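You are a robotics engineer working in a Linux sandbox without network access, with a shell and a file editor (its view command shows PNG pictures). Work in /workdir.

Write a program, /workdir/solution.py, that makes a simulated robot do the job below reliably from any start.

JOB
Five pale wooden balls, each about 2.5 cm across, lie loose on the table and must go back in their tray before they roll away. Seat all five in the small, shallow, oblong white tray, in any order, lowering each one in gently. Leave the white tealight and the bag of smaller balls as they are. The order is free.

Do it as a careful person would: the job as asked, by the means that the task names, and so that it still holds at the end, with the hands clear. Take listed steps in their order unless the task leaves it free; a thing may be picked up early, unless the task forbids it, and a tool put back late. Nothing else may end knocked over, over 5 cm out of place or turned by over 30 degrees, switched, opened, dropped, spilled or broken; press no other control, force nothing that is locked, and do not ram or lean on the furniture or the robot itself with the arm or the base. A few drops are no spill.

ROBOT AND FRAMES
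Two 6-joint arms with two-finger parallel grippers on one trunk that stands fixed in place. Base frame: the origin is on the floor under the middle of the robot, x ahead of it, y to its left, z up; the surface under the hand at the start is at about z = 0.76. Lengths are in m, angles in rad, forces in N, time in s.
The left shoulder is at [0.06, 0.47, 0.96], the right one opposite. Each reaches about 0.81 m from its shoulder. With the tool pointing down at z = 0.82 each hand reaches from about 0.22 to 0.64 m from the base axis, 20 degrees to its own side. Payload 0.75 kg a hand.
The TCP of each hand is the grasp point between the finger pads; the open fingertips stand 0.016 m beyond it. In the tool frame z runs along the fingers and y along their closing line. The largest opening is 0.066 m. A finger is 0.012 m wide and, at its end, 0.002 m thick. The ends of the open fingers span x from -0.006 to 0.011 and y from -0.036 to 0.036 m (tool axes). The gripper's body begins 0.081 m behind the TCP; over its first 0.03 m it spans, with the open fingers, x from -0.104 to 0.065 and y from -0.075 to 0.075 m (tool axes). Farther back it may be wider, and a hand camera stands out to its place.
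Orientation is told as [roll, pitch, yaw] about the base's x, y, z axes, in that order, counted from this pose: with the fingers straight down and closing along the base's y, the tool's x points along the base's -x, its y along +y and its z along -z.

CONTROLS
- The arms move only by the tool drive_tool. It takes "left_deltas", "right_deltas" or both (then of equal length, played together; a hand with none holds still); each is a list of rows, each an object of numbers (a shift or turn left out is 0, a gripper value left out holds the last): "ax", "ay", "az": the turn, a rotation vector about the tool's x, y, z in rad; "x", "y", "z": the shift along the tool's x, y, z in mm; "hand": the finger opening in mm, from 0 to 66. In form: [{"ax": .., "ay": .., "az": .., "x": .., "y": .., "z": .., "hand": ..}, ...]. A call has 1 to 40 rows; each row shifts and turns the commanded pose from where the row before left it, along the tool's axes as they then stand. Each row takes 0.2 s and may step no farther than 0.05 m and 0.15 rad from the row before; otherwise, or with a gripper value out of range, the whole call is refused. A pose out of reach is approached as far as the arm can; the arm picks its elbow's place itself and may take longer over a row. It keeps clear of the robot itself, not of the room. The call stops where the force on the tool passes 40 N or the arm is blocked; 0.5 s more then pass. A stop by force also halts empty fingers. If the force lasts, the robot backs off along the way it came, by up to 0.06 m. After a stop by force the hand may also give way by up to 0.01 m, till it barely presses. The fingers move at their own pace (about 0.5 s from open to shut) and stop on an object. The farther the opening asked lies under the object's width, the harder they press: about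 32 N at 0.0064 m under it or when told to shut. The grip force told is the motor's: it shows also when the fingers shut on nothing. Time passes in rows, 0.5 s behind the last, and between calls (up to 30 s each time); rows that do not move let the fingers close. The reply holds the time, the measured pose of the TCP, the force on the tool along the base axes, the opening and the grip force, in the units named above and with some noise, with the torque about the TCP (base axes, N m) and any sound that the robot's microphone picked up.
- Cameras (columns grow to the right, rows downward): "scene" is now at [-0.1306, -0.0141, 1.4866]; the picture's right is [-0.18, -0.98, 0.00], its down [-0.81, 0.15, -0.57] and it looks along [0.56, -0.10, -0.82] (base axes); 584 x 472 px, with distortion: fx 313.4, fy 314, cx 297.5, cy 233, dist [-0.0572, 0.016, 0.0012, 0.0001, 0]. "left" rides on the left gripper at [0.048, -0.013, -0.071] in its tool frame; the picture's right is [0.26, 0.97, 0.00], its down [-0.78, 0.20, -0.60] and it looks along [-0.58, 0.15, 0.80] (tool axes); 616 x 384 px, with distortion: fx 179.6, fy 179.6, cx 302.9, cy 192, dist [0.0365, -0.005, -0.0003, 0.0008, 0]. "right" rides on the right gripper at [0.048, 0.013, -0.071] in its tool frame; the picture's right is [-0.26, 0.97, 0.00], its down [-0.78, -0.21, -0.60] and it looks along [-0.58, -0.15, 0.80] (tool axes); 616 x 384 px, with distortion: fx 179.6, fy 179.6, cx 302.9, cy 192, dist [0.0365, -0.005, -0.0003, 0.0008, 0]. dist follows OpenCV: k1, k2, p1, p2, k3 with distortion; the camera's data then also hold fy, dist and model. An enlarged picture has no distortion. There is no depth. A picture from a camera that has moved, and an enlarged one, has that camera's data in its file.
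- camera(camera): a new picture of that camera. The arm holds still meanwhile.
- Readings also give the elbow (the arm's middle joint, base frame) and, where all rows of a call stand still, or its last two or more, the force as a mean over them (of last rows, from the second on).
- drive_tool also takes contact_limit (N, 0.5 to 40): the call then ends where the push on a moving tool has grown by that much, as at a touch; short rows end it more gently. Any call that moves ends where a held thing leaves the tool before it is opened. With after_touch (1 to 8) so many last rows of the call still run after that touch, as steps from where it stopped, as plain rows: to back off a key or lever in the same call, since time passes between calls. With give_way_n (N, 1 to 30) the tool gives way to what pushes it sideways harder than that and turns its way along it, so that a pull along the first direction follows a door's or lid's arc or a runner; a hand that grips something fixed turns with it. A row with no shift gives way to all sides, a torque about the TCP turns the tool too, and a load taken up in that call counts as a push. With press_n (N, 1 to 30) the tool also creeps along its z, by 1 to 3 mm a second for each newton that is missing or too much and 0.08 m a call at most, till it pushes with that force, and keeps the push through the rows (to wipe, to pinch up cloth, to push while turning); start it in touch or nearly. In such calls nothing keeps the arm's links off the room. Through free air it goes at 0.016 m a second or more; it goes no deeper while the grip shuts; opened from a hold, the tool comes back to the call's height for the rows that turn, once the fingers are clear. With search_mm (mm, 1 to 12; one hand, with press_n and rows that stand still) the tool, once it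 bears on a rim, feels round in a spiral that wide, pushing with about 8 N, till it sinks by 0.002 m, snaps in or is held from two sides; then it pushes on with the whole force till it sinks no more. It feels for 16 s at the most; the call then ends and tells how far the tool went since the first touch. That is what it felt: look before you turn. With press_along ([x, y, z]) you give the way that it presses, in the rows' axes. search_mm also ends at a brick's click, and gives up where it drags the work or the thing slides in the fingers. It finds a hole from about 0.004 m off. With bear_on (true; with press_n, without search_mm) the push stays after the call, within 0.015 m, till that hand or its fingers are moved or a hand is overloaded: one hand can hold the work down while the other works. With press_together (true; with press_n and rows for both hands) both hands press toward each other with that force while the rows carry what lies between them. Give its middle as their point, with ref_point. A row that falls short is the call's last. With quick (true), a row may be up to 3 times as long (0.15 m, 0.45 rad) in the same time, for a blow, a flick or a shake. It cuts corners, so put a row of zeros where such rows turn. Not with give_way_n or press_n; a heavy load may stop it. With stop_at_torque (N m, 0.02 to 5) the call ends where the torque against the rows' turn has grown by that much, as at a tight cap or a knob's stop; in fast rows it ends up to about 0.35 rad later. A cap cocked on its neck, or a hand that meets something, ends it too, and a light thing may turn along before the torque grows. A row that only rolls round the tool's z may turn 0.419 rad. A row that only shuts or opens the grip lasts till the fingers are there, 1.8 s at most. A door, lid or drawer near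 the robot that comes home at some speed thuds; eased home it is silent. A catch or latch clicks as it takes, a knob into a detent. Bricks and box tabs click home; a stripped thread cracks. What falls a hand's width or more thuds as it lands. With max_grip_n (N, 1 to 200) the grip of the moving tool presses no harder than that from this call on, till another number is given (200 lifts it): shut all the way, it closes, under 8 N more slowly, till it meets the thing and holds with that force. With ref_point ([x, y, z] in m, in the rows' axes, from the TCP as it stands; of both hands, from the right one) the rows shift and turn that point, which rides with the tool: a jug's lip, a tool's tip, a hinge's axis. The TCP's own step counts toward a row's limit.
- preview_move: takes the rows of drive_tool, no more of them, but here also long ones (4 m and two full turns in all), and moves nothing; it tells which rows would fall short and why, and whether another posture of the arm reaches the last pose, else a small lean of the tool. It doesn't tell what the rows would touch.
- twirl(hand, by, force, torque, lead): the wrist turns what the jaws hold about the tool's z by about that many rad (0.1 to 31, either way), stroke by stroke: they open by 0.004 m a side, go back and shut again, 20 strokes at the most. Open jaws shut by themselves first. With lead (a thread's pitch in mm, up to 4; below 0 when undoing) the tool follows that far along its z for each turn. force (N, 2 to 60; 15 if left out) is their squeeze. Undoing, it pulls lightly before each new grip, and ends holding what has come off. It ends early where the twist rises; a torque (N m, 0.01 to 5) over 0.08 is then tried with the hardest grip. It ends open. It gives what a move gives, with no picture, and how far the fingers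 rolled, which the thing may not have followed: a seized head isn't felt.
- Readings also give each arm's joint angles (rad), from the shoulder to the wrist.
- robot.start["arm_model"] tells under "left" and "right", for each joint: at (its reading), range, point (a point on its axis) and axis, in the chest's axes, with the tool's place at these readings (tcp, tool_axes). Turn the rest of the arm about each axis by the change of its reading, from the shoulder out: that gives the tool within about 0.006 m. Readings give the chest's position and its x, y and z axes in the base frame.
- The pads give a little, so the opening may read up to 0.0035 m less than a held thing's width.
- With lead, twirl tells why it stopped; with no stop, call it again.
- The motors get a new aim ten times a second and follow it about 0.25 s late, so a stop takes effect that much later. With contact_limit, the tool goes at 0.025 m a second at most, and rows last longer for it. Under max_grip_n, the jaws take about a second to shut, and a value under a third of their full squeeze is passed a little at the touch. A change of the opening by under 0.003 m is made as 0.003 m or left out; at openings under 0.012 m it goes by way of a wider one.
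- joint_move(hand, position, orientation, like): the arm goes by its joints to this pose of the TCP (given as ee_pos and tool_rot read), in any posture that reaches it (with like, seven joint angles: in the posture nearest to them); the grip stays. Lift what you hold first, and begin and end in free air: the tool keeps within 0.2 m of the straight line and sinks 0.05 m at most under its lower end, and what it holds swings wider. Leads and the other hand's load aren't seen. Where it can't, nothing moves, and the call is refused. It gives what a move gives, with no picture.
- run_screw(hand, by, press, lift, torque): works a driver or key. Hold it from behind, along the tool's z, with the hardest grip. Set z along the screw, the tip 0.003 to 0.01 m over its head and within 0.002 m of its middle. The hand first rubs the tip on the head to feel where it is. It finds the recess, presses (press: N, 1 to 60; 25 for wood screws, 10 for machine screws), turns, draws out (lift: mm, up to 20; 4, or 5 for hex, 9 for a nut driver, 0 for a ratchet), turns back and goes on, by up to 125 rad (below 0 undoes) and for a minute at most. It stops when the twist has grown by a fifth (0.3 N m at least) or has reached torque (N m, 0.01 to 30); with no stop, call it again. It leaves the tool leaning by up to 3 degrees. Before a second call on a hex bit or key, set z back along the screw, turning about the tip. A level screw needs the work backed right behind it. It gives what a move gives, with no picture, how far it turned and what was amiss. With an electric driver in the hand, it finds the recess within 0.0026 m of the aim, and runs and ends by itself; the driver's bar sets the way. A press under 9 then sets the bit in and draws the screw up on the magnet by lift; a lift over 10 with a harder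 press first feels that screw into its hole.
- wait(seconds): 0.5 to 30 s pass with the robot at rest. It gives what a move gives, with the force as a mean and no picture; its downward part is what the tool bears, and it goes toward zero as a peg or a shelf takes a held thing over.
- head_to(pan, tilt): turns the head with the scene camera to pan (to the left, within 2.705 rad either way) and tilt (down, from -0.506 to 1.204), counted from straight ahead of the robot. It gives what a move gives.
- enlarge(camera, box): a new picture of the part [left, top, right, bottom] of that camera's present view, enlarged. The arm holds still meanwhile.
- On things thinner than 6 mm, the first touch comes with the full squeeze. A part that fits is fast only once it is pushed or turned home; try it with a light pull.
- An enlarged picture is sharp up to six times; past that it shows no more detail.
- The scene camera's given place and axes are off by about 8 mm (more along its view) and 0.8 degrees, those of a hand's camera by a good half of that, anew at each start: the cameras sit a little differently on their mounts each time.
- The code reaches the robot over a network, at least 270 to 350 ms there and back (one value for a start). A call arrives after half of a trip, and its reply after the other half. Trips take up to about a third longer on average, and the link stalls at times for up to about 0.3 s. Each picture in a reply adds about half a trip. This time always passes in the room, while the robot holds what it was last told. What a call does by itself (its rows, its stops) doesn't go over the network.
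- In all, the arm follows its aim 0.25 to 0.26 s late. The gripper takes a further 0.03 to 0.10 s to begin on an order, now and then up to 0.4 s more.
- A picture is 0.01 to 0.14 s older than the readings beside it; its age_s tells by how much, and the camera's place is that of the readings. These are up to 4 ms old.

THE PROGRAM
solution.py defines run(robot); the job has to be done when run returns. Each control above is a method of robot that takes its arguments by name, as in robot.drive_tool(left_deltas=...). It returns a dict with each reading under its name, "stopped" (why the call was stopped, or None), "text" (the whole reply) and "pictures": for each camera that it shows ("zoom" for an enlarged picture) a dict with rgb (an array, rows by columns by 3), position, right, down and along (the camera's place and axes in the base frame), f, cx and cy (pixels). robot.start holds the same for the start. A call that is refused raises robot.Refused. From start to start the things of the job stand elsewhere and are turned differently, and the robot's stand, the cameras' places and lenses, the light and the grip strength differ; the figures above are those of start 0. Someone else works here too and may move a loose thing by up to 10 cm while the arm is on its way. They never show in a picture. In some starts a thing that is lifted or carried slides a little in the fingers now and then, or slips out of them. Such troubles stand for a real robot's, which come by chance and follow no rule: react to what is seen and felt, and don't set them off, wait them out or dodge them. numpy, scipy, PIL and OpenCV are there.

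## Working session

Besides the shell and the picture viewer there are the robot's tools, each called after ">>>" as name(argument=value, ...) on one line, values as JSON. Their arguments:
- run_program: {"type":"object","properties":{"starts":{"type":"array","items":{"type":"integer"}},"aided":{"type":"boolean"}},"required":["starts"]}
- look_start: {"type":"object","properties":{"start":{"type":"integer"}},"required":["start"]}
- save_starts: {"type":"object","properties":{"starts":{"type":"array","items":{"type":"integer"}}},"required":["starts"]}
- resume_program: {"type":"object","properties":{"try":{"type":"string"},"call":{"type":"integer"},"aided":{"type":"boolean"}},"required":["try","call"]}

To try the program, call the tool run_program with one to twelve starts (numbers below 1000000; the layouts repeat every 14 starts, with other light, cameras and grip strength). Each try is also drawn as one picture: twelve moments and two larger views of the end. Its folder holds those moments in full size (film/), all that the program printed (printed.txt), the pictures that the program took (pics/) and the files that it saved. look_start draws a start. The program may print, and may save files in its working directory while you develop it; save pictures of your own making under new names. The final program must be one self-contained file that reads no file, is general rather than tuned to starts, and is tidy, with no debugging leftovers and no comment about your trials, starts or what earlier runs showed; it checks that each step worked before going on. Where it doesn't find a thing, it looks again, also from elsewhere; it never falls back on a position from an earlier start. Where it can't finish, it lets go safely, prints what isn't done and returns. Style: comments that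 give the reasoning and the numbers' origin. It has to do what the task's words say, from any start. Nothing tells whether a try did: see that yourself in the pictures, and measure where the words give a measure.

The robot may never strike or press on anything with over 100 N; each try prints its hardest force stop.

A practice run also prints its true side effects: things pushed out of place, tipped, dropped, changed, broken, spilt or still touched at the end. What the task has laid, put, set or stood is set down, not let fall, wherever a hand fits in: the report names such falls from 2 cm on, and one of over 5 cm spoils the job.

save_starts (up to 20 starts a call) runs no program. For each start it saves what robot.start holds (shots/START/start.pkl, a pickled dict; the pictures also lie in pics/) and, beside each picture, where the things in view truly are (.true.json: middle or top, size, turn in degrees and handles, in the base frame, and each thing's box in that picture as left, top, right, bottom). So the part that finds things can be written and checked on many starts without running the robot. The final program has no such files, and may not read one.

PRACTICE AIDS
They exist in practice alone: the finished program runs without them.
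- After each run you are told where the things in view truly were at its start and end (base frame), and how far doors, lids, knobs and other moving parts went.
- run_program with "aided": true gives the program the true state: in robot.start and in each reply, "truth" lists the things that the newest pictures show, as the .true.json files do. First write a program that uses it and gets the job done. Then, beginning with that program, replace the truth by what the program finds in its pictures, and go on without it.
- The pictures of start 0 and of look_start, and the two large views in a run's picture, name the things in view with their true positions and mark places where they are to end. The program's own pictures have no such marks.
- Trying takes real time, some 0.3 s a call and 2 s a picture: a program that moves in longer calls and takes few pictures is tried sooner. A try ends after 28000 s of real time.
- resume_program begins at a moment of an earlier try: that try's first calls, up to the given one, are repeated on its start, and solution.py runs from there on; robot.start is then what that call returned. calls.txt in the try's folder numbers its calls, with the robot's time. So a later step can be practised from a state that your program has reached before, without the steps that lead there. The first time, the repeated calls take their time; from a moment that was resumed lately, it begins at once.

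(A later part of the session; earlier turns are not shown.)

```bash
cd /workdir && wc -l dev/main.py && cat dev/main.py | sed -n 1,420p
```

```text
1072 dev/main.py
"""Put five loose wooden balls into their tray.

The head camera surveys the table and says what lies where. Its mount and the arms'
readings are each off by far more than a pointed finger forgives on a ball, so every grasp
and every setting down is steered by the hand's own camera, calibrated on the fingertips.
One ball is moved at a time, and the table is surveyed anew after each, so whatever has
rolled, slipped or been moved meanwhile is simply found again. A ball that no hand can take
all the way is set down where the other hand reaches it.

Lengths are in m and angles in rad, in the base frame unless a comment says otherwise.
"""
from dataclasses import dataclass, field

import cv2
import numpy as np
from scipy import ndimage
from scipy.optimize import least_squares, minimize
from scipy.spatial.transform import Rotation

# The things, from the task's words and from measuring them.
BALL_COUNT = 5
TABLE_Z = 0.76
BALL_R = 0.0125
BALL_Z = TABLE_Z + BALL_R
TEALIGHT_R = 0.019
TEALIGHT_TOP = TABLE_Z + 0.015
TRAY_HALF = np.array([0.075, 0.0375])  # outside of the rim: along, across
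TRAY_CORNER = 0.009
TRAY_WALL = 0.002
TRAY_FLOOR = 0.0035
RIM_Z = TABLE_Z + 0.024

# The hand, in tool axes. A finger is a wedge: its end is 10 mm wide and 2 mm thick, and
# it grows by 0.2 mm on either edge and by 0.42 mm outward for each mm behind the end.
TIP_Z = 0.016
PAD_X = 0.0025  # the middle of the x range given for the finger ends
TIP_HALF_WIDTH = 0.005
TIP_THICKNESS = 0.002
FINGER_FLARE = 0.2
FINGER_SLOPE = 0.42
PICK_OPENING = 0.044  # nearly 10 mm of play on either side of a ball
RELEASE_OPENING = 0.032  # frees the ball, yet fits between the tray's walls
GRIP_N = 20

# The arm, from arm_model: two links of about 0.3 m, then 0.2 m from the wrist to the TCP.
LINK = 0.303
WRIST_TO_TCP = 0.2
# Near full stretch the joints' friction reads as force: 28 N with the wrist 0.555 m from
# the shoulder, and the 40 N that stop a move at 0.59 m.
WRIST_EASY, WRIST_REACH = 0.555, 0.58
# Friction makes each joint trail its command by this angle. A shoulder that lifts the arm
# trails by more, in proportion to how far out the hand is.
JOINT_LAG = np.array([0.003, 0.017, 0, 0.008, 0.002, 0.0045, 0.003])
LIFTING_LAG_PER_M = 0.047
DOWNWARD = np.diag([-1.0, 1.0, -1.0])  # tool axes at roll = pitch = yaw = 0
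UP = np.array([0.0, 0.0, 1.0])

# A carried ball passes this far over the table: clear of the 25 mm of other balls and the
# rim, yet so low that it has little way to fall if it slips.
CARRY_GAP = 0.039
# Speeds in m a row (0.2 s).
TRAVEL_STEP = 0.04
CARRY_STEP = 0.012
SINK_STEP = 0.008
GENTLE_STEP = 0.003

# Pictures of a survey as (x, y, half width): the table's front within the arms' reach, and
# a closer and wider look for when something is missing.
FRONT_TILES = [(0.41, y, 0.27) for y in (0.4, 0.14, -0.14, -0.4)]
FINE_TILES = [(x, y, 0.2) for y in (0.5, 0.3, 0.1, -0.1, -0.3, -0.5) for x in (0.33, 0.48)]


class Miss(Exception):
    """A step did not work. The hand withdraws, and the table is surveyed anew."""


def unit(v):
    return v / np.linalg.norm(v, axis=-1, keepdims=True)


def flat_distance(a, b):
    return np.linalg.norm((np.asarray(a) - b)[..., :2], axis=-1)


def turn_about(vector):
    return Rotation.from_rotvec(vector).as_matrix()


def turn_vector(matrix):
    return Rotation.from_matrix(matrix).as_rotvec()


def grid_of(xs, ys, z):
    return np.stack(np.meshgrid(xs, ys, [z], indexing="ij"), axis=-1)[:, :, 0]


@dataclass
class Tray:
    centre: np.ndarray  # of the rim
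    yaw: float  # of the long side

    def to_local(self, points):
        return (points - self.centre) @ turn_about(self.yaw * UP)

    def to_base(self, points):
        return points @ turn_about(self.yaw * UP).T + self.centre

    def outside_by(self, points):
        """Level distance of points from the rim's outer edge, negative within it."""
        over = np.abs(self.to_local(points)[..., :2]) - (TRAY_HALF - TRAY_CORNER)
        return np.linalg.norm(np.maximum(over, 0), axis=-1) + np.minimum(over.max(axis=-1), 0) - TRAY_CORNER


@dataclass
class Table:
    """What a survey found."""
    tray: Tray = None
    loose: list = field(default_factory=list)
    seated: list = field(default_factory=list)
    tealight: np.ndarray = None

    def shifted(self, by):
        return Table(self.tray and Tray(self.tray.centre + by, self.tray.yaw),
                     [ball + by for ball in self.loose], [ball + by for ball in self.seated],
                     None if self.tealight is None else self.tealight + by)

    def obstacles(self, but=None):
        """The round things as spheres (centre, radius), without the ball that lies at `but`."""
        spheres = [(ball, BALL_R) for ball in self.loose + self.seated
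                   if but is None or flat_distance(ball, but) > BALL_R]
        if self.tealight is not None:
            spheres.append((self.tealight - 0.006 * UP, TEALIGHT_R + 0.001))
        return spheres


# ---------------------------------------------------------------- seeing

class View:
    """A picture with its camera, optionally placed otherwise than the robot reports it."""

    def __init__(self, picture, position=None, axes=None):
        self.position = np.asarray(picture["position"], float) if position is None else position
        self.axes = camera_axes(picture) if axes is None else axes
        self.f = np.array([picture["f"], picture.get("fy", picture["f"])])
        self.centre = np.array([picture["cx"], picture["cy"]])
        self.dist = np.asarray(picture.get("dist", np.zeros(5)), float)
        # Logarithms make differences independent of exposure and colour cast; the 8 grey
        # levels added keep the grain in dark parts from blowing up.
        rgb = cv2.GaussianBlur(np.asarray(picture["rgb"], np.float32), (0, 0), 0.8) + 8
        self.light = np.log(rgb.mean(axis=2))
        # Pale wood is about 0.2 warmer than the white things round it, in sun and shade.
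        self.warmth = np.log(rgb[..., 0] / rgb[..., 2])
        # Where even blue is clipped, a ball can't be told from the table.
        self.glare = (rgb[..., 2] > 255).astype(np.float32)

    def project(self, points):
        local = (points - self.position) @ self.axes
        # The clip keeps the distortion polynomial from folding far points into the picture.
        x, y = np.moveaxis(np.clip(local[..., :2] / np.maximum(local[..., 2:], 1e-6), -2, 2), -1, 0)
        k1, k2, p1, p2, k3 = self.dist
        r2 = x * x + y * y
        k = 1 + r2 * (k1 + r2 * (k2 + r2 * k3))
        return np.stack([x * k + 2 * p1 * x * y + p2 * (r2 + 2 * x * x),
                         y * k + 2 * p2 * x * y + p1 * (r2 + 2 * y * y)], axis=-1) * self.f + self.centre

    def sample(self, image, points):
        pixels = self.project(points)
        return ndimage.map_coordinates(image, [pixels[..., 1], pixels[..., 0]], order=1, cval=np.nan)

    def at_height(self, point, z):
        """Where the line of sight through a point meets the level z."""
        sight = point - self.position
        return self.position + sight * (z - self.position[2]) / sight[2]

    def box_round(self, point, half_width):
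        """The box to enlarge that shows this far to the left and right of a point."""
        rows, cols = self.light.shape
        half = self.f[0] * half_width / np.linalg.norm(point - self.position)
        half = np.clip(half, cols / 12, cols / 2) * np.array([1, rows / cols])  # six times at most
        middle = np.clip(self.project(point), half, [cols, rows] - half)
        return [int(v) for v in (*(middle - half), *(middle + half))]

    def rings(self, centres, scales, count):
        """Circles of so many ball radii that face the camera, as [centre, spoke, scale, xyz]."""
        sight = unit(centres - self.position)
        across = unit(np.cross(sight, self.axes[:, 1]))
        angle = np.arange(count)[:, None] * 2 * np.pi / count
        spokes = np.cos(angle) * across[..., None, :] + np.sin(angle) * np.cross(sight, across)[..., None, :]
        return centres[..., None, None, :] + spokes[..., None, :] * BALL_R * np.asarray(scales)[:, None]

    def hide(self, points):
        """What a convex body with these corners covers counts as unseen (NaN)."""
        outline = cv2.convexHull(self.project(points).astype(np.int32))
        mask = cv2.fillConvexPoly(np.zeros(self.light.shape, np.uint8), outline, 1) > 0
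        self.light[mask] = self.warmth[mask] = np.nan


def camera_axes(picture):
    return np.array([picture[name] for name in ("right", "down", "along")], float).T


@dataclass
class Sighting:
    centre: np.ndarray  # the distance follows from the ball's known size
    arc: float  # share of the outline that was found
    seen: float  # share of the outline that was neither hidden nor in glare


def fit_ball(view, guess):
    """Fit a sphere's outline to where the warmth falls off round a guess. None if there is none."""
    rng = np.random.default_rng(0)
    centre, count = guess, 72
    for span in (0.6, 0.25):  # in radii: first widely round the guess, then closely round the fit
        angle = BALL_R / np.linalg.norm(centre - view.position)
        pixel = 1 / (angle * view.f[0])  # in radii
        points = view.rings(centre, np.arange(1 - span - 2 * pixel, 1 + span + 2 * pixel, pixel / 3), count)
        profile = view.sample(view.warmth, points)
        gap = max(3, int(0.09 / pixel))  # a pixel or 3 % of the radius, whichever is more
        fall = ndimage.uniform_filter1d(np.nan_to_num(profile[:, :-2 * gap] - profile[:, 2 * gap:]), gap | 1)
        spokes = np.flatnonzero(fall.max(axis=1) > 0.012)  # above the grain
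        if len(spokes) < 12:
            return None
        rays = unit(points[spokes, fall[spokes].argmax(axis=1) + gap] - view.position)
        weight = np.minimum(fall[spokes].max(axis=1), 0.06)
        tolerance = max(0.03, 0.6 * pixel) * angle
        # A sphere's outline is a cone of rays, and any three rays fix a cone. Take the one
        # of about the right size that most rays agree with, and fit it to those.
        a, b, c = rays[np.argsort(rng.random((150, len(rays))))[:, :3].T]
        axes = unit(np.cross(b - a, c - a))
        cosines = np.abs(axes @ rays.T)
        openings = np.arccos(np.minimum(np.abs(np.sum(axes * a, axis=1)), 1))
        agree = np.abs(np.arccos(np.minimum(cosines, 1)) - openings[:, None]) < tolerance
        agree &= (np.abs(openings / angle - 1) < 0.35)[:, None]
        keep = agree[(agree @ weight).argmax()]
        for _ in range(3):
            if keep.sum() < 12:
                return None
            cone = np.linalg.lstsq(rays[keep] * weight[keep, None], weight[keep], rcond=None)[0]
            opening = np.arccos(min(1 / np.linalg.norm(cone), 1))
            if not 0.5 < opening / angle < 2:
                return None
            keep = np.abs(np.arccos(np.minimum(rays @ unit(cone), 1)) - opening) < tolerance
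        centre = view.position + unit(cone) * BALL_R / np.sin(opening)
    rim = view.rings(centre, [0.88, 1.12], count)
    seen = np.isfinite(view.sample(view.warmth, rim)).all(axis=1) & ~(view.sample(view.glare, rim[:, 0]) > 0.5)
    seen[spokes[keep]] = True
    # Wood's outline is a strong step; the faintly warm wax of a tealight gives a third of it.
    if not keep.any() or np.percentile(weight[keep], 75) < 0.045:
        return None
    return Sighting(centre, keep.sum() / count, seen.mean())


def find_balls(view, middle, reach, tray=None, slack=0.12):
    """Balls that lie within reach of a point, the clearest first.

    slack is how far the size may differ from that of a ball on the table at that place.
    """
    steps = np.arange(-reach, reach, 0.003)
    grid = grid_of(middle[0] + steps, middle[1] + steps, middle[2])
    # Candidates are warmer inside a ball's outline than outside it. In glare only a thin
    # crescent keeps its colour, hence the warmest of three inner rings.
    score = np.zeros(grid.shape[:2])
    for index, line in enumerate(grid):
        warmth = view.sample(view.warmth, view.rings(line, [0.6, 0.78, 0.95, 1.35], 16))
        excess = np.nan_to_num(np.fmax.reduce(warmth[..., :3], axis=-1) - warmth[..., 3])
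        score[index] = np.tanh(excess / 0.05).mean(axis=-1)
    score = ndimage.gaussian_filter(score, 0.7)
    peaks = (score == ndimage.maximum_filter(score, 3)) & (score > 0.15)
    found = []
    for guess in grid[peaks][np.argsort(-score[peaks])[:40]]:
        ball = fit_ball(view, guess)
        if ball is None or ball.centre[2] >= view.position[2]:
            continue
        size = (view.position[2] - middle[2]) / (view.position[2] - ball.centre[2])
        # The outlines of tape and wooden things are at most 0.6 round.
        is_ball = ball.arc > max(0.42, 0.75 * ball.seen)
        # In and beside the tray, walls and neighbours hide much of an outline. There the
        # warmth decides: 0.18 or more on a ball, up to 0.11 in the tray's shaded corners.
        if not is_ball and tray is not None and tray.outside_by(view.at_height(ball.centre, middle[2])) < 2 * BALL_R:
            inside = view.sample(view.warmth, view.rings(ball.centre, [0.2, 0.4, 0.6, 0.8], 24))
            is_ball = ball.arc > 0.3 and np.mean(inside > np.nanmedian(view.warmth) + 0.14) > 0.1
        if is_ball and abs(size - 1) < slack:
            found.append(ball)
    balls = []
    for ball in sorted(found, key=lambda b: -b.arc):
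        place = view.at_height(ball.centre, middle[2])
        if all(flat_distance(place, view.at_height(b.centre, middle[2])) > 1.5 * BALL_R for b in balls):
            balls.append(ball)
    return balls


def find_tealight(view, middle, reach):
    """The best white disc of a tealight's size, as (score of 1 at most, centre of its top)."""
    step = 0.001
    steps = np.arange(-reach, reach, step)
    grid = grid_of(middle[0] + steps, middle[1] + steps, TEALIGHT_TOP)
    light = view.sample(view.light, grid)
    score = np.zeros(light.shape)
    angles = np.arange(24) * 2 * np.pi / 24
    for spoke in np.stack([np.cos(angles), np.sin(angles)], axis=1):
        inner, outer = (np.roll(light, -np.round(spoke * (TEALIGHT_R + d) / step).astype(int), (0, 1))
                        for d in (-0.003, 0.002))
        score += np.nan_to_num(np.tanh((inner - outer) / 0.06)) / len(angles)
    best = np.unravel_index(score.argmax(), score.shape)
    return score[best], grid[best]


def rim_stretches(spacing):
    """The rim in the tray's frame as eight (normal, points): end, corner, long side, corner and so on."""
    straight = np.append(TRAY_HALF - TRAY_CORNER, 0)
    for index in range(8):
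        normal, tangent, _ = turn_about(index * np.pi / 4 * UP).T
        middle = np.sign(normal.round(3)) * straight + normal * (TRAY_CORNER - TRAY_WALL / 2)
        half = 0.0025 if index % 2 else np.abs(tangent) @ straight
        yield normal, middle + np.outer(np.linspace(-half, half, round(2 * half / spacing) + 1), tangent)


def rim_evidence(inner, top, outer):
    """How much the light within a wall, on its top and beyond it speaks for a rim: 0.75 at most.

    The tray is as white as the table, but the top of its rim is lit, while the wall shades
    both its sides. (Of a wall seen from outside, that shade lies at the foot.) A step of 12 %
    is clear. Both steps count, so the edge of a mere shadow gets a third as much as a rim,
    and bare table counts against one.
    """
    return (np.tanh((top - inner) / 0.12) + np.tanh((top - outer) / 0.12)) / 2 - 0.25


def search_tray(view, middle, reach, yaws):
    """The pose within reach of a point that fits the rim best, as (mean evidence, Tray)."""
    step = max(0.001, reach / 120)
    pad = int(np.linalg.norm(TRAY_HALF) / step) + 1
    steps = np.arange(-reach - pad * step, reach + pad * step, step)
    grid = grid_of(middle[0] + steps, middle[1] + steps, middle[2])
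    top, foot = (view.sample(view.light, grid + down * UP).astype(np.float32) for down in (0, TABLE_Z - RIM_Z))
    stretches = list(rim_stretches(0.008))
    size = len(grid) - 2 * pad

    def beyond(image, normal):
        di, dj = normal[:2] * TRAY_WALL / step
        return cv2.warpAffine(image, np.array([[1, 0, -dj], [0, 1, -di]]), image.shape)

    best = (-1, None)
    for yaw in yaws:
        turn = turn_about(yaw * UP)
        score = np.zeros((size, size), np.float32)
        for normal, points in stretches:
            normal = turn @ normal
            outer = np.where(grid @ normal < view.position @ normal, beyond(foot, normal), beyond(top, normal))
            found = np.nan_to_num(rim_evidence(beyond(top, -normal), top, outer))
            offsets = np.round(points @ turn.T / step).astype(int)[:, :2] + pad
            # The maximum gives each stretch a cell of play.
            score += ndimage.maximum_filter(sum(found[i:i + size, j:j + size] for i, j in offsets), 2)
        score /= sum(len(points) for _, points in stretches)
        i, j = np.unravel_index(score.argmax(), score.shape)
        if score[i, j] > best[0]:
            best = (score[i, j], Tray(grid[i + pad, j + pad], yaw))
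    return best


def refine_tray(view, tray):
    """Fit the rim closely. Returns the Tray and, for each stretch, the evidence at its seen points."""
    normals, points = zip(*rim_stretches(0.004))
    stretch = np.repeat(range(8), [len(part) for part in points])
    normals, points = np.array(normals)[stretch], np.vstack(points)

    def posed(change):
        # How far x, y, z and yaw are expected to be off; this holds what the view leaves open.
        shift = change * [0.004, 0.004, 0.002, 0.03]
        return Tray(tray.centre + shift[:3], tray.yaw + shift[3])

    def evidence(change):
        trial = posed(change)
        rim, outward = trial.to_base(points), TRAY_WALL * normals @ turn_about(trial.yaw * UP).T
        from_outside = np.sum(outward * (view.position - rim), axis=1, keepdims=True) > 0
        outer = rim + outward + from_outside * (TABLE_Z - RIM_Z) * UP
        return rim_evidence(*view.sample(view.light, np.stack([rim - outward, rim, outer])))

    options = dict(initial_simplex=np.vstack([np.zeros(4), 0.3 * np.eye(4)]), xatol=0.02, fatol=0.05)
    change = minimize(lambda c: c @ c - np.nansum(evidence(c)), np.zeros(4), method="Nelder-Mead", options=options).x
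    found = evidence(change)
    return posed(change), [found[(stretch == index) & np.isfinite(found)] for index in range(8)]


def fit_tray(view, guess, reach, scales=(1,)):
    """The tray within reach of a guess, and whether an end and whether a long side are clearly seen.

    scales are the distances to try, as shares of the guess's distance from the camera.
    """
    yaws = guess.yaw + np.radians(range(-10, 11, 2)) * (1 if reach > 0.01 else 0.4)
    found = [search_tray(view, view.position + scale * (guess.centre - view.position), reach, yaws) for scale in scales]
    tray, evidence = refine_tray(view, max(found, key=lambda one: one[0])[1])
    clear = np.array([len(side) >= 5 and side.mean() > 0.25 for side in evidence[::2]])
    return tray, clear.reshape(2, 2).any(axis=0)


def balls_by_tray(view, tray):
    """Where balls lie in the tray or close beside it, at the height of its floor."""
    middle = tray.centre + (BALL_Z + TRAY_FLOOR - RIM_Z) * UP
    return [view.at_height(ball.centre, middle[2]) for ball in find_balls(view, middle, 0.09, tray, 0.15)]


def locate_camera(view, opening):
    """A hand camera's true place from a view of its fingertips, all in tool axes. None if unclear.

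    The camera's axes are good to half a degree, but its place can be over a centimetre off.
    Two corners a known opening apart give four equations for the three coordinates.
    """
    corners = np.array([[PAD_X + TIP_HALF_WIDTH, side * opening / 2, TIP_Z] for side in (-1, 1)])
    # 0 on a finger, whether black or shiny, and 1 on the table, whether in sun or shade.
    light = np.clip((view.light - np.percentile(view.light, 80) + 0.9) / 0.5, 0, 1)
    radius = int(0.05 * view.f[0])  # half the width of a finger's end
    offsets = np.stack(np.meshgrid(*[np.arange(-radius, radius + 1.0)] * 2), axis=-1)
    reach = np.linalg.norm(offsets, axis=-1)
    disc = (reach > 2) & (reach <= radius)
    found = []
    for side, corner in zip((-1, 1), corners):
        # Look for a dark wedge between the finger's outer edge and its end, with light all
        # round it: the darkest of six sectors counts, or any straight edge would do.
        edges = [unit(view.project(corner + 0.001 * np.array(way)) - view.project(corner))
```

```bash
cd /workdir && sed -n 420,820p dev/main.py
```

```text
        edges = [unit(view.project(corner + 0.001 * np.array(way)) - view.project(corner))
                 for way in ([FINGER_FLARE, side * FINGER_SLOPE, -1], [-1, 0, 0])]
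        inward = unit(edges[0] + edges[1])
        half = np.arccos(inward @ edges[0])
        angle = np.arctan2(offsets @ [-inward[1], inward[0]], offsets @ inward)
        inside = disc & (np.abs(angle) < half - 0.15)
        sector = np.digitize(angle % (2 * np.pi), np.linspace(half + 0.2, 2 * np.pi - half - 0.2, 7))
        means = [cv2.filter2D(light, -1, mask / mask.sum())[radius:-radius, radius:-radius]
                 for mask in [inside] + [disc & (sector == k) for k in range(1, 7)]]
        score = (np.min(means[1:], axis=0) + np.mean(means[1:], axis=0)) / 2 - means[0]
        row, col = np.unravel_index(score.argmax(), score.shape)
        if score[row, col] < 0.5:
            return None
        patch = np.exp(view.light[row:row + 2 * radius + 1, col:col + 2 * radius + 1])
        dark = patch < (np.median(patch[inside]) + np.percentile(patch[disc & ~inside], 30)) / 2
        labels, _ = ndimage.label(dark)
        finger = offsets[labels == np.bincount(labels[inside & dark], minlength=1).argmax()]
        # The corner is the wedge's farthest point up and toward the other finger.
        out = finger @ unit(np.array([-side * 0.8, -1.0]))
        found.append(finger[out > out.max() - 0.8].mean(axis=0) + [col + radius, row + radius])
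    fit = least_squares(lambda shift: (view.project(corners - shift) - found).ravel(), np.zeros(3))
    if np.abs(fit.fun).max() > 0.008 * view.f[0] or np.linalg.norm(fit.x) > 0.035:
        return None
    return view.position + fit.x


# ---------------------------------------------------------------- one arm

def finger_bodies(opening):
    """Corners in tool axes of each finger's wedge and of the boss at its root, with 1 mm to spare."""
    for side in (-1, 1):
        for begins, wider, inner in ((-0.001, 0.001, -0.001), (0.055, 0.005, 0.01)):
            yield np.array([[PAD_X + x * (TIP_HALF_WIDTH + FINGER_FLARE * back + wider),
                             side * (opening / 2 + out), TIP_Z - back]
                            for back in np.linspace(begins, 0.08, 9) for x in (-1, 1)
                            for out in (inner, TIP_THICKNESS + FINGER_SLOPE * back + 0.001)])


def row(shift, turn=(0, 0, 0)):
    """A row for drive_tool from a shift and a turn in tool axes."""
    return dict(zip(("x", "y", "z", "ax", "ay", "az"), map(float, (*shift * 1000, *turn))))


class Arm:
    """Moves one hand in true poses, and looks through its camera.

    The hand truly stands turned by some degrees against its reading, about the wrist and
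    much the same at neighbouring places. That turn is `twist`; it is measured at each pick.
    """

    def __init__(self, robot, side):
        self.robot, self.side = robot, side
        self.reply = robot.start
        self.model = robot.start["arm_model"][side]
        self.shoulder = np.add(robot.start["chest position"], self.model["point"][1])
        self.outward = np.sign(self.shoulder[1])
        self.twist = np.eye(3)
        self.ways = np.zeros(len(JOINT_LAG))  # which way each joint last turned
        self.held = None  # centre of the ball in the fingers, in tool axes
        self.table_rise = 0.0  # how much higher than TABLE_Z this hand last saw the table
        picture = robot.start["pictures"][side]
        position, axes = self.reading()
        self.lens = View(picture, axes.T @ (picture["position"] - position), axes.T @ camera_axes(picture))
        self.calibrated = False

    def reading(self):
        return (np.array(self.reply[self.side + "_ee_pos"]),
                Rotation.from_euler("xyz", self.reply[self.side + "_tool_rot"]).as_matrix() @ DOWNWARD)

    def opening(self):
        return self.reply[self.side + "_gripper_width"]

    @staticmethod
    def swing(twist, read_axes):
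        """How far a twist about the wrist carries the TCP, beyond what it does to an upright hand."""
        return (twist - np.eye(3)) @ (read_axes[:, 2] + UP) * WRIST_TO_TCP

    def pose(self):
        position, axes = self.reading()
        return position + self.swing(self.twist, axes), self.twist @ axes

    def as_read(self, position, axes):
        read_axes = self.twist.T @ axes
        return position - self.swing(self.twist, read_axes), read_axes

    def strain(self, positions, axes):
        """Cost of standing there: 0 with the elbow well bent, infinite with it or the wrist straight."""
        positions, axes = self.as_read(positions, axes)
        to_wrist = positions - WRIST_TO_TCP * axes[:, 2] - self.shoulder
        span = np.linalg.norm(to_wrist, axis=-1, keepdims=True)
        line = to_wrist / span
        elbow = to_wrist / 2 + unit(UP - line * line[..., 2:]) * np.sqrt(np.maximum(LINK ** 2 - span ** 2 / 4, 0))
        bent_wrist = unit(to_wrist - elbow) @ axes[:, 2] < np.cos(0.3)
        stretch = np.maximum(span[..., 0] - WRIST_EASY, 0) / (WRIST_REACH - WRIST_EASY)
        return np.where((stretch < 1) & (span[..., 0] > 0.15) & bent_wrist, 2 * stretch ** 2, np.inf)

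    def jacobian(self, angles):
        """How the TCP shifts and turns (rows) with each joint (columns), by arm_model."""
        turn, shift, axes, points = np.eye(3), np.zeros(3), [], []
        for axis, point, change in zip(self.model["axis"], self.model["point"], angles - self.model["at"]):
            axes.append(turn @ axis)
            points.append(turn @ point + shift)
            turn = turn @ turn_about(np.multiply(axis, change))
            shift = points[-1] - turn @ point
        return np.hstack([np.cross(axes, turn @ self.model["tcp"] + shift - points), axes]).T

    def command_for(self, position, axes, jacobian):
        """The pose to command so that friction leaves the hand at this one, as read."""
        lags = JOINT_LAG * self.ways
        if self.ways[1] < 0:
            lags[1] = -LIFTING_LAG_PER_M * np.linalg.norm(jacobian[:3, 0])
        lag = jacobian @ lags
        return position + lag[:3], turn_about(lag[3:]) @ axes

    def drive(self, rows, **options):
        self.reply = self.robot.drive_tool(**{self.side + "_deltas": rows}, **options)
        if self.held is not None and self.opening() < 1.4 * BALL_R:
            self.held = None
        return self.reply["stopped"]

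    def move(self, position, axes, step=TRAVEL_STEP):
        """Go straight to a pose. Returns why the hand did not get there, or None.

        A joint that turns back stands still till its command has crossed the whole lag,
        which would swing the hand aside by up to 1 cm and drop it by up to 3. So wherever
        a joint turns back, an extra row takes up its lag first.
        """
        goal, goal_axes = self.as_read(position, axes)
        here, here_axes = self.reading()
        way = np.append(goal - here, turn_vector(goal_axes @ here_axes.T))
        # Slow moves turn slowly too; 0.12 rad a row stays under drive_tool's limit.
        count = int(max(np.linalg.norm(way[:3]) / step, np.linalg.norm(way[3:]) / min(0.12, 6 * step))) + 1
        angles = np.array(self.reply[self.side + "_joint angles"])
        jacobian = self.jacobian(angles)
        commands = [self.command_for(here, here_axes, jacobian)]
        for _ in range(count):
            rates = np.linalg.lstsq(jacobian, way, rcond=0.01)[0]
            turning_back = (np.abs(rates) > 0.002) & (np.sign(rates) != self.ways)  # less is a reading's step
            if turning_back.any():
                self.ways[turning_back] = np.sign(rates[turning_back])
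                commands.append(self.command_for(here, here_axes, jacobian))
            angles = angles + rates / count
            jacobian = self.jacobian(angles)
            here, here_axes = here + way[:3] / count, turn_about(way[3:] / count) @ here_axes
            commands.append(self.command_for(here, here_axes, jacobian))
        rows = [row((end - start) @ start_axes, turn_vector(start_axes.T @ end_axes))
                for (start, start_axes), (end, end_axes) in zip(commands, commands[1:])]
        for first in range(0, len(rows), 40):
            stopped = self.drive(rows[first:first + 40])
            if stopped:
                self.ways[:] = 0  # a stop puts the command where the hand is
                return stopped
        return "it fell short" if np.linalg.norm(self.reading()[0] - goal) > 0.03 else None

    def go(self, position, axes, step=TRAVEL_STEP):
        """A move that has to arrive, with whatever the hand held."""
        holding = self.held is not None
        stopped = self.move(position, axes, step)
        if holding and self.held is None:
            raise Miss("the ball slipped out of the fingers")
        if stopped:
            raise Miss(f"the {self.side} hand did not arrive: {stopped}")

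    def open_to(self, opening):
        self.held = None
        self.drive([{"hand": opening * 1000}])

    def rise(self, z, step):
        position, axes = self.pose()
        if position[2] < z:
            self.move(position + (z - position[2]) * UP, axes, step)

    def park(self):
        """Up and out to the side, from where the arm hides nothing of the table's middle."""
        self.rise(TABLE_Z + 0.11, 2 * SINK_STEP)
        for _ in range(2):
            if not self.move(self.shoulder + [0.24, 0.02 * self.outward, 0.04], self.twist @ DOWNWARD):
                break

    def view(self, point, half_width):
        """An enlarged view round a point, all in tool axes."""
        picture = self.robot.enlarge(camera=self.side, box=self.lens.box_round(point, half_width))["pictures"]["zoom"]
        return View(picture, self.lens.position, self.lens.axes)

    def look(self, point, half_width):
        """The same in the base frame, with what the fingers and a held ball cover counted as unseen."""
        position, axes = self.pose()
        view = self.view((point - position) @ axes, half_width)
        for body in finger_bodies(self.opening()):
            view.hide(body)
        if self.held is not None:
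            view.hide(view.rings(self.held, [1.3], 24)[:, 0])  # widely, since it may have slid
        view.position, view.axes = position + axes @ view.position, axes @ view.axes
        return view

    def calibrate(self):
        """Place the camera by the fingertips, seen against the table's bare front, till two views agree."""
        places = []
        for y, opening in zip((0.33, 0.3, 0.27, 0.24, 0.21, 0.18), (0.066, 0.044, 0.055) * 2):
            self.go(np.array([0.29, y * self.outward, TABLE_Z + 0.12]), DOWNWARD)
            self.open_to(opening)
            place = locate_camera(self.view(np.array([PAD_X, 0, TIP_Z]), 0.07), self.opening())
            if place is None:
                continue
            for other in places:
                if np.linalg.norm(place - other) < 0.0015:
                    self.lens.position, self.calibrated = (place + other) / 2, True
                    return
            places.append(place)
        raise Miss(f"the {self.side} camera does not show the fingertips clearly")

    def learn_twist(self, sightings):
        """Update the twist so that views of one resting ball from several poses agree.

        Each sighting is (position as read, axes as read, ball in tool axes).
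        """
        before = turn_vector(self.twist)

        def misfit(change):
            twist = turn_about(before + change)
            places = np.array([position + self.swing(twist, axes) + twist @ axes @ ball
                               for position, axes, ball in sightings])
            # A sighting is good to about 0.7 mm; the twist may have changed by some degrees.
            return np.append((places - places.mean(axis=0)) / 0.0007, change / 0.07)

        self.twist = turn_about(before + least_squares(misfit, np.zeros(3), loss="soft_l1").x)


# ---------------------------------------------------------------- planning

def finger_points(opening, depth):
    """Corners of both fingers' ends from a ball's centre that lies `depth` behind the tips."""
    return np.array([[x * (TIP_HALF_WIDTH + FINGER_FLARE * back), side * (opening / 2 + out), depth - back]
                     for back in np.arange(0, 0.033, 0.008) for x in (-1, 0, 1) for side in (-1, 1)
                     for out in (0, TIP_THICKNESS + FINGER_SLOPE * back)])


def grip_depth(axes):
    """How far the tips may pass a lying ball's centre and stay 2.5 mm off the table: 6 to 9 mm."""
    lowest_corner = -(finger_points(PICK_OPENING, 0) @ axes.T)[:, 2].min()
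    return np.clip((BALL_R - 0.0025 - lowest_corner) / -axes[2, 2], 0.006, 0.009)


def grasp_point(ball, axes):
    """Where the TCP stands when the pads hold a lying ball in their middle."""
    return ball - axes @ [PAD_X, 0, TIP_Z - grip_depth(axes)]


def clearances(centres, axes, opening, tray, spheres):
    """Least gaps to the tray's walls and to the spheres when the hand comes down round a ball."""
    points = centres[:, None] + finger_points(opening, grip_depth(axes)) @ axes.T
    to_wall = np.full(len(centres), np.inf)
    if tray is not None:
        own_side = np.sign(tray.outside_by(centres))[:, None]
        beside = own_side * (tray.outside_by(points) + TRAY_WALL / 2) - TRAY_WALL / 2
        above = points[..., 2] - tray.centre[2]
        to_wall = np.where(above > 0, np.maximum(beside, above), beside).min(axis=1)
    to_sphere = np.full(len(centres), np.inf)
    for centre, radius in spheres:
        apart = points - centre
        apart[..., 2] = np.maximum(apart[..., 2], 0)  # lower points have come down past its middle
        to_sphere = np.minimum(to_sphere, np.linalg.norm(apart, axis=-1).min(axis=1) - radius)
    return to_wall, to_sphere


def hand_poses(arm, point):
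    """Tool axes worth trying at a point, each with a cost.

    Leaning the fingers away from the shoulder adds reach, and 10 degrees of it lift the
    hand's far side over bowls and the like. Much more brings the camera down to the rim.
    A lean across the closing line would put one fingertip lower than the other.
    """
    away = unit((point - arm.shoulder) * [1, 1, 0])
    for lean in range(-10, 31, 5):
        for spin in range(-90, 91, 15):
            axes = (turn_about(np.radians(lean) * np.cross(away, UP))
                    @ turn_about((np.arctan2(away[1], away[0]) + np.radians(spin)) * UP) @ DOWNWARD)
            roll = np.degrees(np.arcsin(axes[2, 1]))
            yield axes, ((lean - 10) / 8) ** 2 + (roll / 7) ** 2 + (spin / 60) ** 2


def shortfall(gap, wanted):
    """Cost of a gap under the wanted one: the square of the mm that are missing."""
    return (1000 * np.maximum(wanted - gap, 0)) ** 2


def plan_pick(arm, ball, table):
    """(cost, tool axes) for grasping a ball; the cost is infinite out of reach."""
    best = (np.inf, None)
    for axes, cost in hand_poses(arm, ball):
        if cost < best[0]:
            cost += arm.strain(ball + np.outer([0, 0.085], UP), axes).max()
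        if cost < best[0]:
            gaps = clearances(ball[None], axes, PICK_OPENING, table.tray, table.obstacles(but=ball))
            cost += 0.3 * shortfall(min(gaps)[0], 0.008)
        if cost < best[0]:
            best = (cost, axes)
    return best


def plan_seat(arm, table, near=None):
    """(cost, tool axes, ball centre) for the best free place in the tray, with axes near the given ones."""
    best, tray = (np.inf, None, None), table.tray
    if tray is None:
        return best
    spots = tray.to_base(grid_of(np.linspace(-0.056, 0.056, 29), np.linspace(-0.018, 0.018, 7),
                                 BALL_Z + TRAY_FLOOR - RIM_Z).reshape(-1, 3))
    own_wall = -tray.outside_by(spots) - TRAY_WALL - BALL_R
    own_gap = np.min([flat_distance(spots, ball) - 2 * BALL_R for ball in table.seated] or [own_wall + 1], axis=0)
    # Filling the ends first leaves the middle in one piece for the last balls.
    inward = 200 * (0.056 - np.abs(tray.to_local(spots)[:, 0]))
    for axes, cost in hand_poses(arm, tray.centre):
        if near is not None:
            cost += 10 * np.linalg.norm(turn_vector(axes.T @ near))
        if cost >= best[0] or np.isinf(arm.strain(lookout(tray, axes), axes)):
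            continue
        to_wall, to_ball = clearances(spots, axes, RELEASE_OPENING, tray, [(ball, BALL_R) for ball in table.seated])
        # A ball that is brushed only rolls aside, so the walls get the wider berth.
        costs = (cost + inward + arm.strain(spots + CARRY_GAP * UP, axes)
                 + shortfall(np.minimum(to_wall, own_wall), 0.006) + 0.4 * shortfall(np.minimum(to_ball, own_gap), 0.004))
        if costs.min() < best[0]:
            best = (costs.min(), axes, spots[costs.argmin()])
    return best


def lookout(tray, axes):
    """Where to hold a ball over the tray so that its near corner lies in the 6 cm that the camera sees."""
    back = unit(axes[:, 0] * [1, 1, 0])
    extent = np.abs(tray.to_local(tray.centre + back)[:2]) @ TRAY_HALF
    return tray.centre + max(extent - 0.04, 0) * back + (BALL_Z + CARRY_GAP - RIM_Z) * UP


def plan_rest(arm, taker, table):
    """(tool axes, ball centre) for a free place on the table that both arms reach, or Nones."""
    # From 8 cm inside the table's near edge to where the things at its back begin.
    spots = grid_of(np.arange(0.30, 0.46, 0.02), np.arange(-0.3, 0.31, 0.02), BALL_Z).reshape(-1, 3)
    room = np.min([flat_distance(spots, centre) - radius for centre, radius in table.obstacles()]
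                  + [table.tray.outside_by(spots) if table.tray else np.ones(len(spots))], axis=0)
    span = np.maximum(flat_distance(spots, arm.shoulder), flat_distance(spots, taker.shoulder))
    # Up to 0.58 m from the shoulder a hand needs no more than its usual lean.
    costs = 0.02 * shortfall(room, 0.06) + 0.005 * shortfall(-span, -0.58) + 0.002 * shortfall(spots[:, 0], 0.36)
    for spot in spots[np.argsort(costs)[:10]]:
        axes = plan_pick(arm, spot, table)[1]
        if axes is not None:
            return axes, spot
    return None, None


# ---------------------------------------------------------------- the job

class Job:
    def __init__(self, robot):
        self.robot = robot
        self.arms = [Arm(robot, side) for side in ("left", "right")]
        self.head = None  # the scene camera's whole view
        self.landmarks = []  # (arm, place by the head camera, how far from there the arm saw it)
        self.failures = []  # (arm, place) of each attempt that went wrong

    # -- surveying

    def look_by_head(self, point, half_width):
        return View(self.robot.enlarge(camera="scene", box=self.head.box_round(point, half_width))["pictures"]["zoom"])

    def look_by_hand(self, point, half_width):
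        """The same from the nearer hand, which sees behind things and into the tray."""
        arm = min(self.arms, key=lambda one: flat_distance(point, one.shoulder))
        shift = self.offset(arm, point)
        axes = plan_pick(arm, point + shift, Table())[1]
        if axes is None:
            return self.look_by_head(point, half_width)
        # What lies 15 cm ahead of the TCP is in the middle of the view above the fingers.
        arm.move(point + shift - 0.15 * axes[:, 2], axes)
        view = arm.look(point + shift, half_width)
        view.position = view.position - shift
        arm.park()
        return view

    def survey(self, look, tiles):
        """Look over the table in overlapping pictures, given as (x, y, half width)."""
        table, trays, tealights, sightings = Table(), [], [], []
        for x, y, half_width in tiles:
            middle = np.array([x, y, BALL_Z])
            view = look(middle, half_width)
            trays.append(search_tray(view, np.array([x, y, RIM_Z]), 0.18, np.radians(range(0, 180, 3))))
            tealights.append(find_tealight(view, middle, 0.22))
            sightings += [(ball.arc, view.at_height(ball.centre, BALL_Z)) for ball in find_balls(view, middle, 0.27)]
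        # A rim scores 0.3 to 0.6, veins and shadows up to 0.16.
        score, tray = max(trays, key=lambda found: found[0])
        if score > 0.2:
            view = look(tray.centre, 0.13)
            # The head camera's errors make things seem up to 3 % nearer or farther.
            tray = fit_tray(view, tray, 0.015, (0.97, 0.985, 1, 1.015, 1.03))[0]
            table.tray = Tray(view.at_height(tray.centre, RIM_Z), tray.yaw)
            places = balls_by_tray(view, table.tray)
            table.seated = [place for place in places if table.tray.outside_by(place) < 0]
            sightings += [(0, place - TRAY_FLOOR * UP) for place in places]
        for _, place in sorted(sightings, key=lambda found: -found[0]):
            outside = table.tray is None or table.tray.outside_by(place) > 0
            if outside and all(flat_distance(place, other) > 1.5 * BALL_R for other in table.loose):
                table.loose.append(place)
        score, tealight = max(tealights, key=lambda found: found[0])
```

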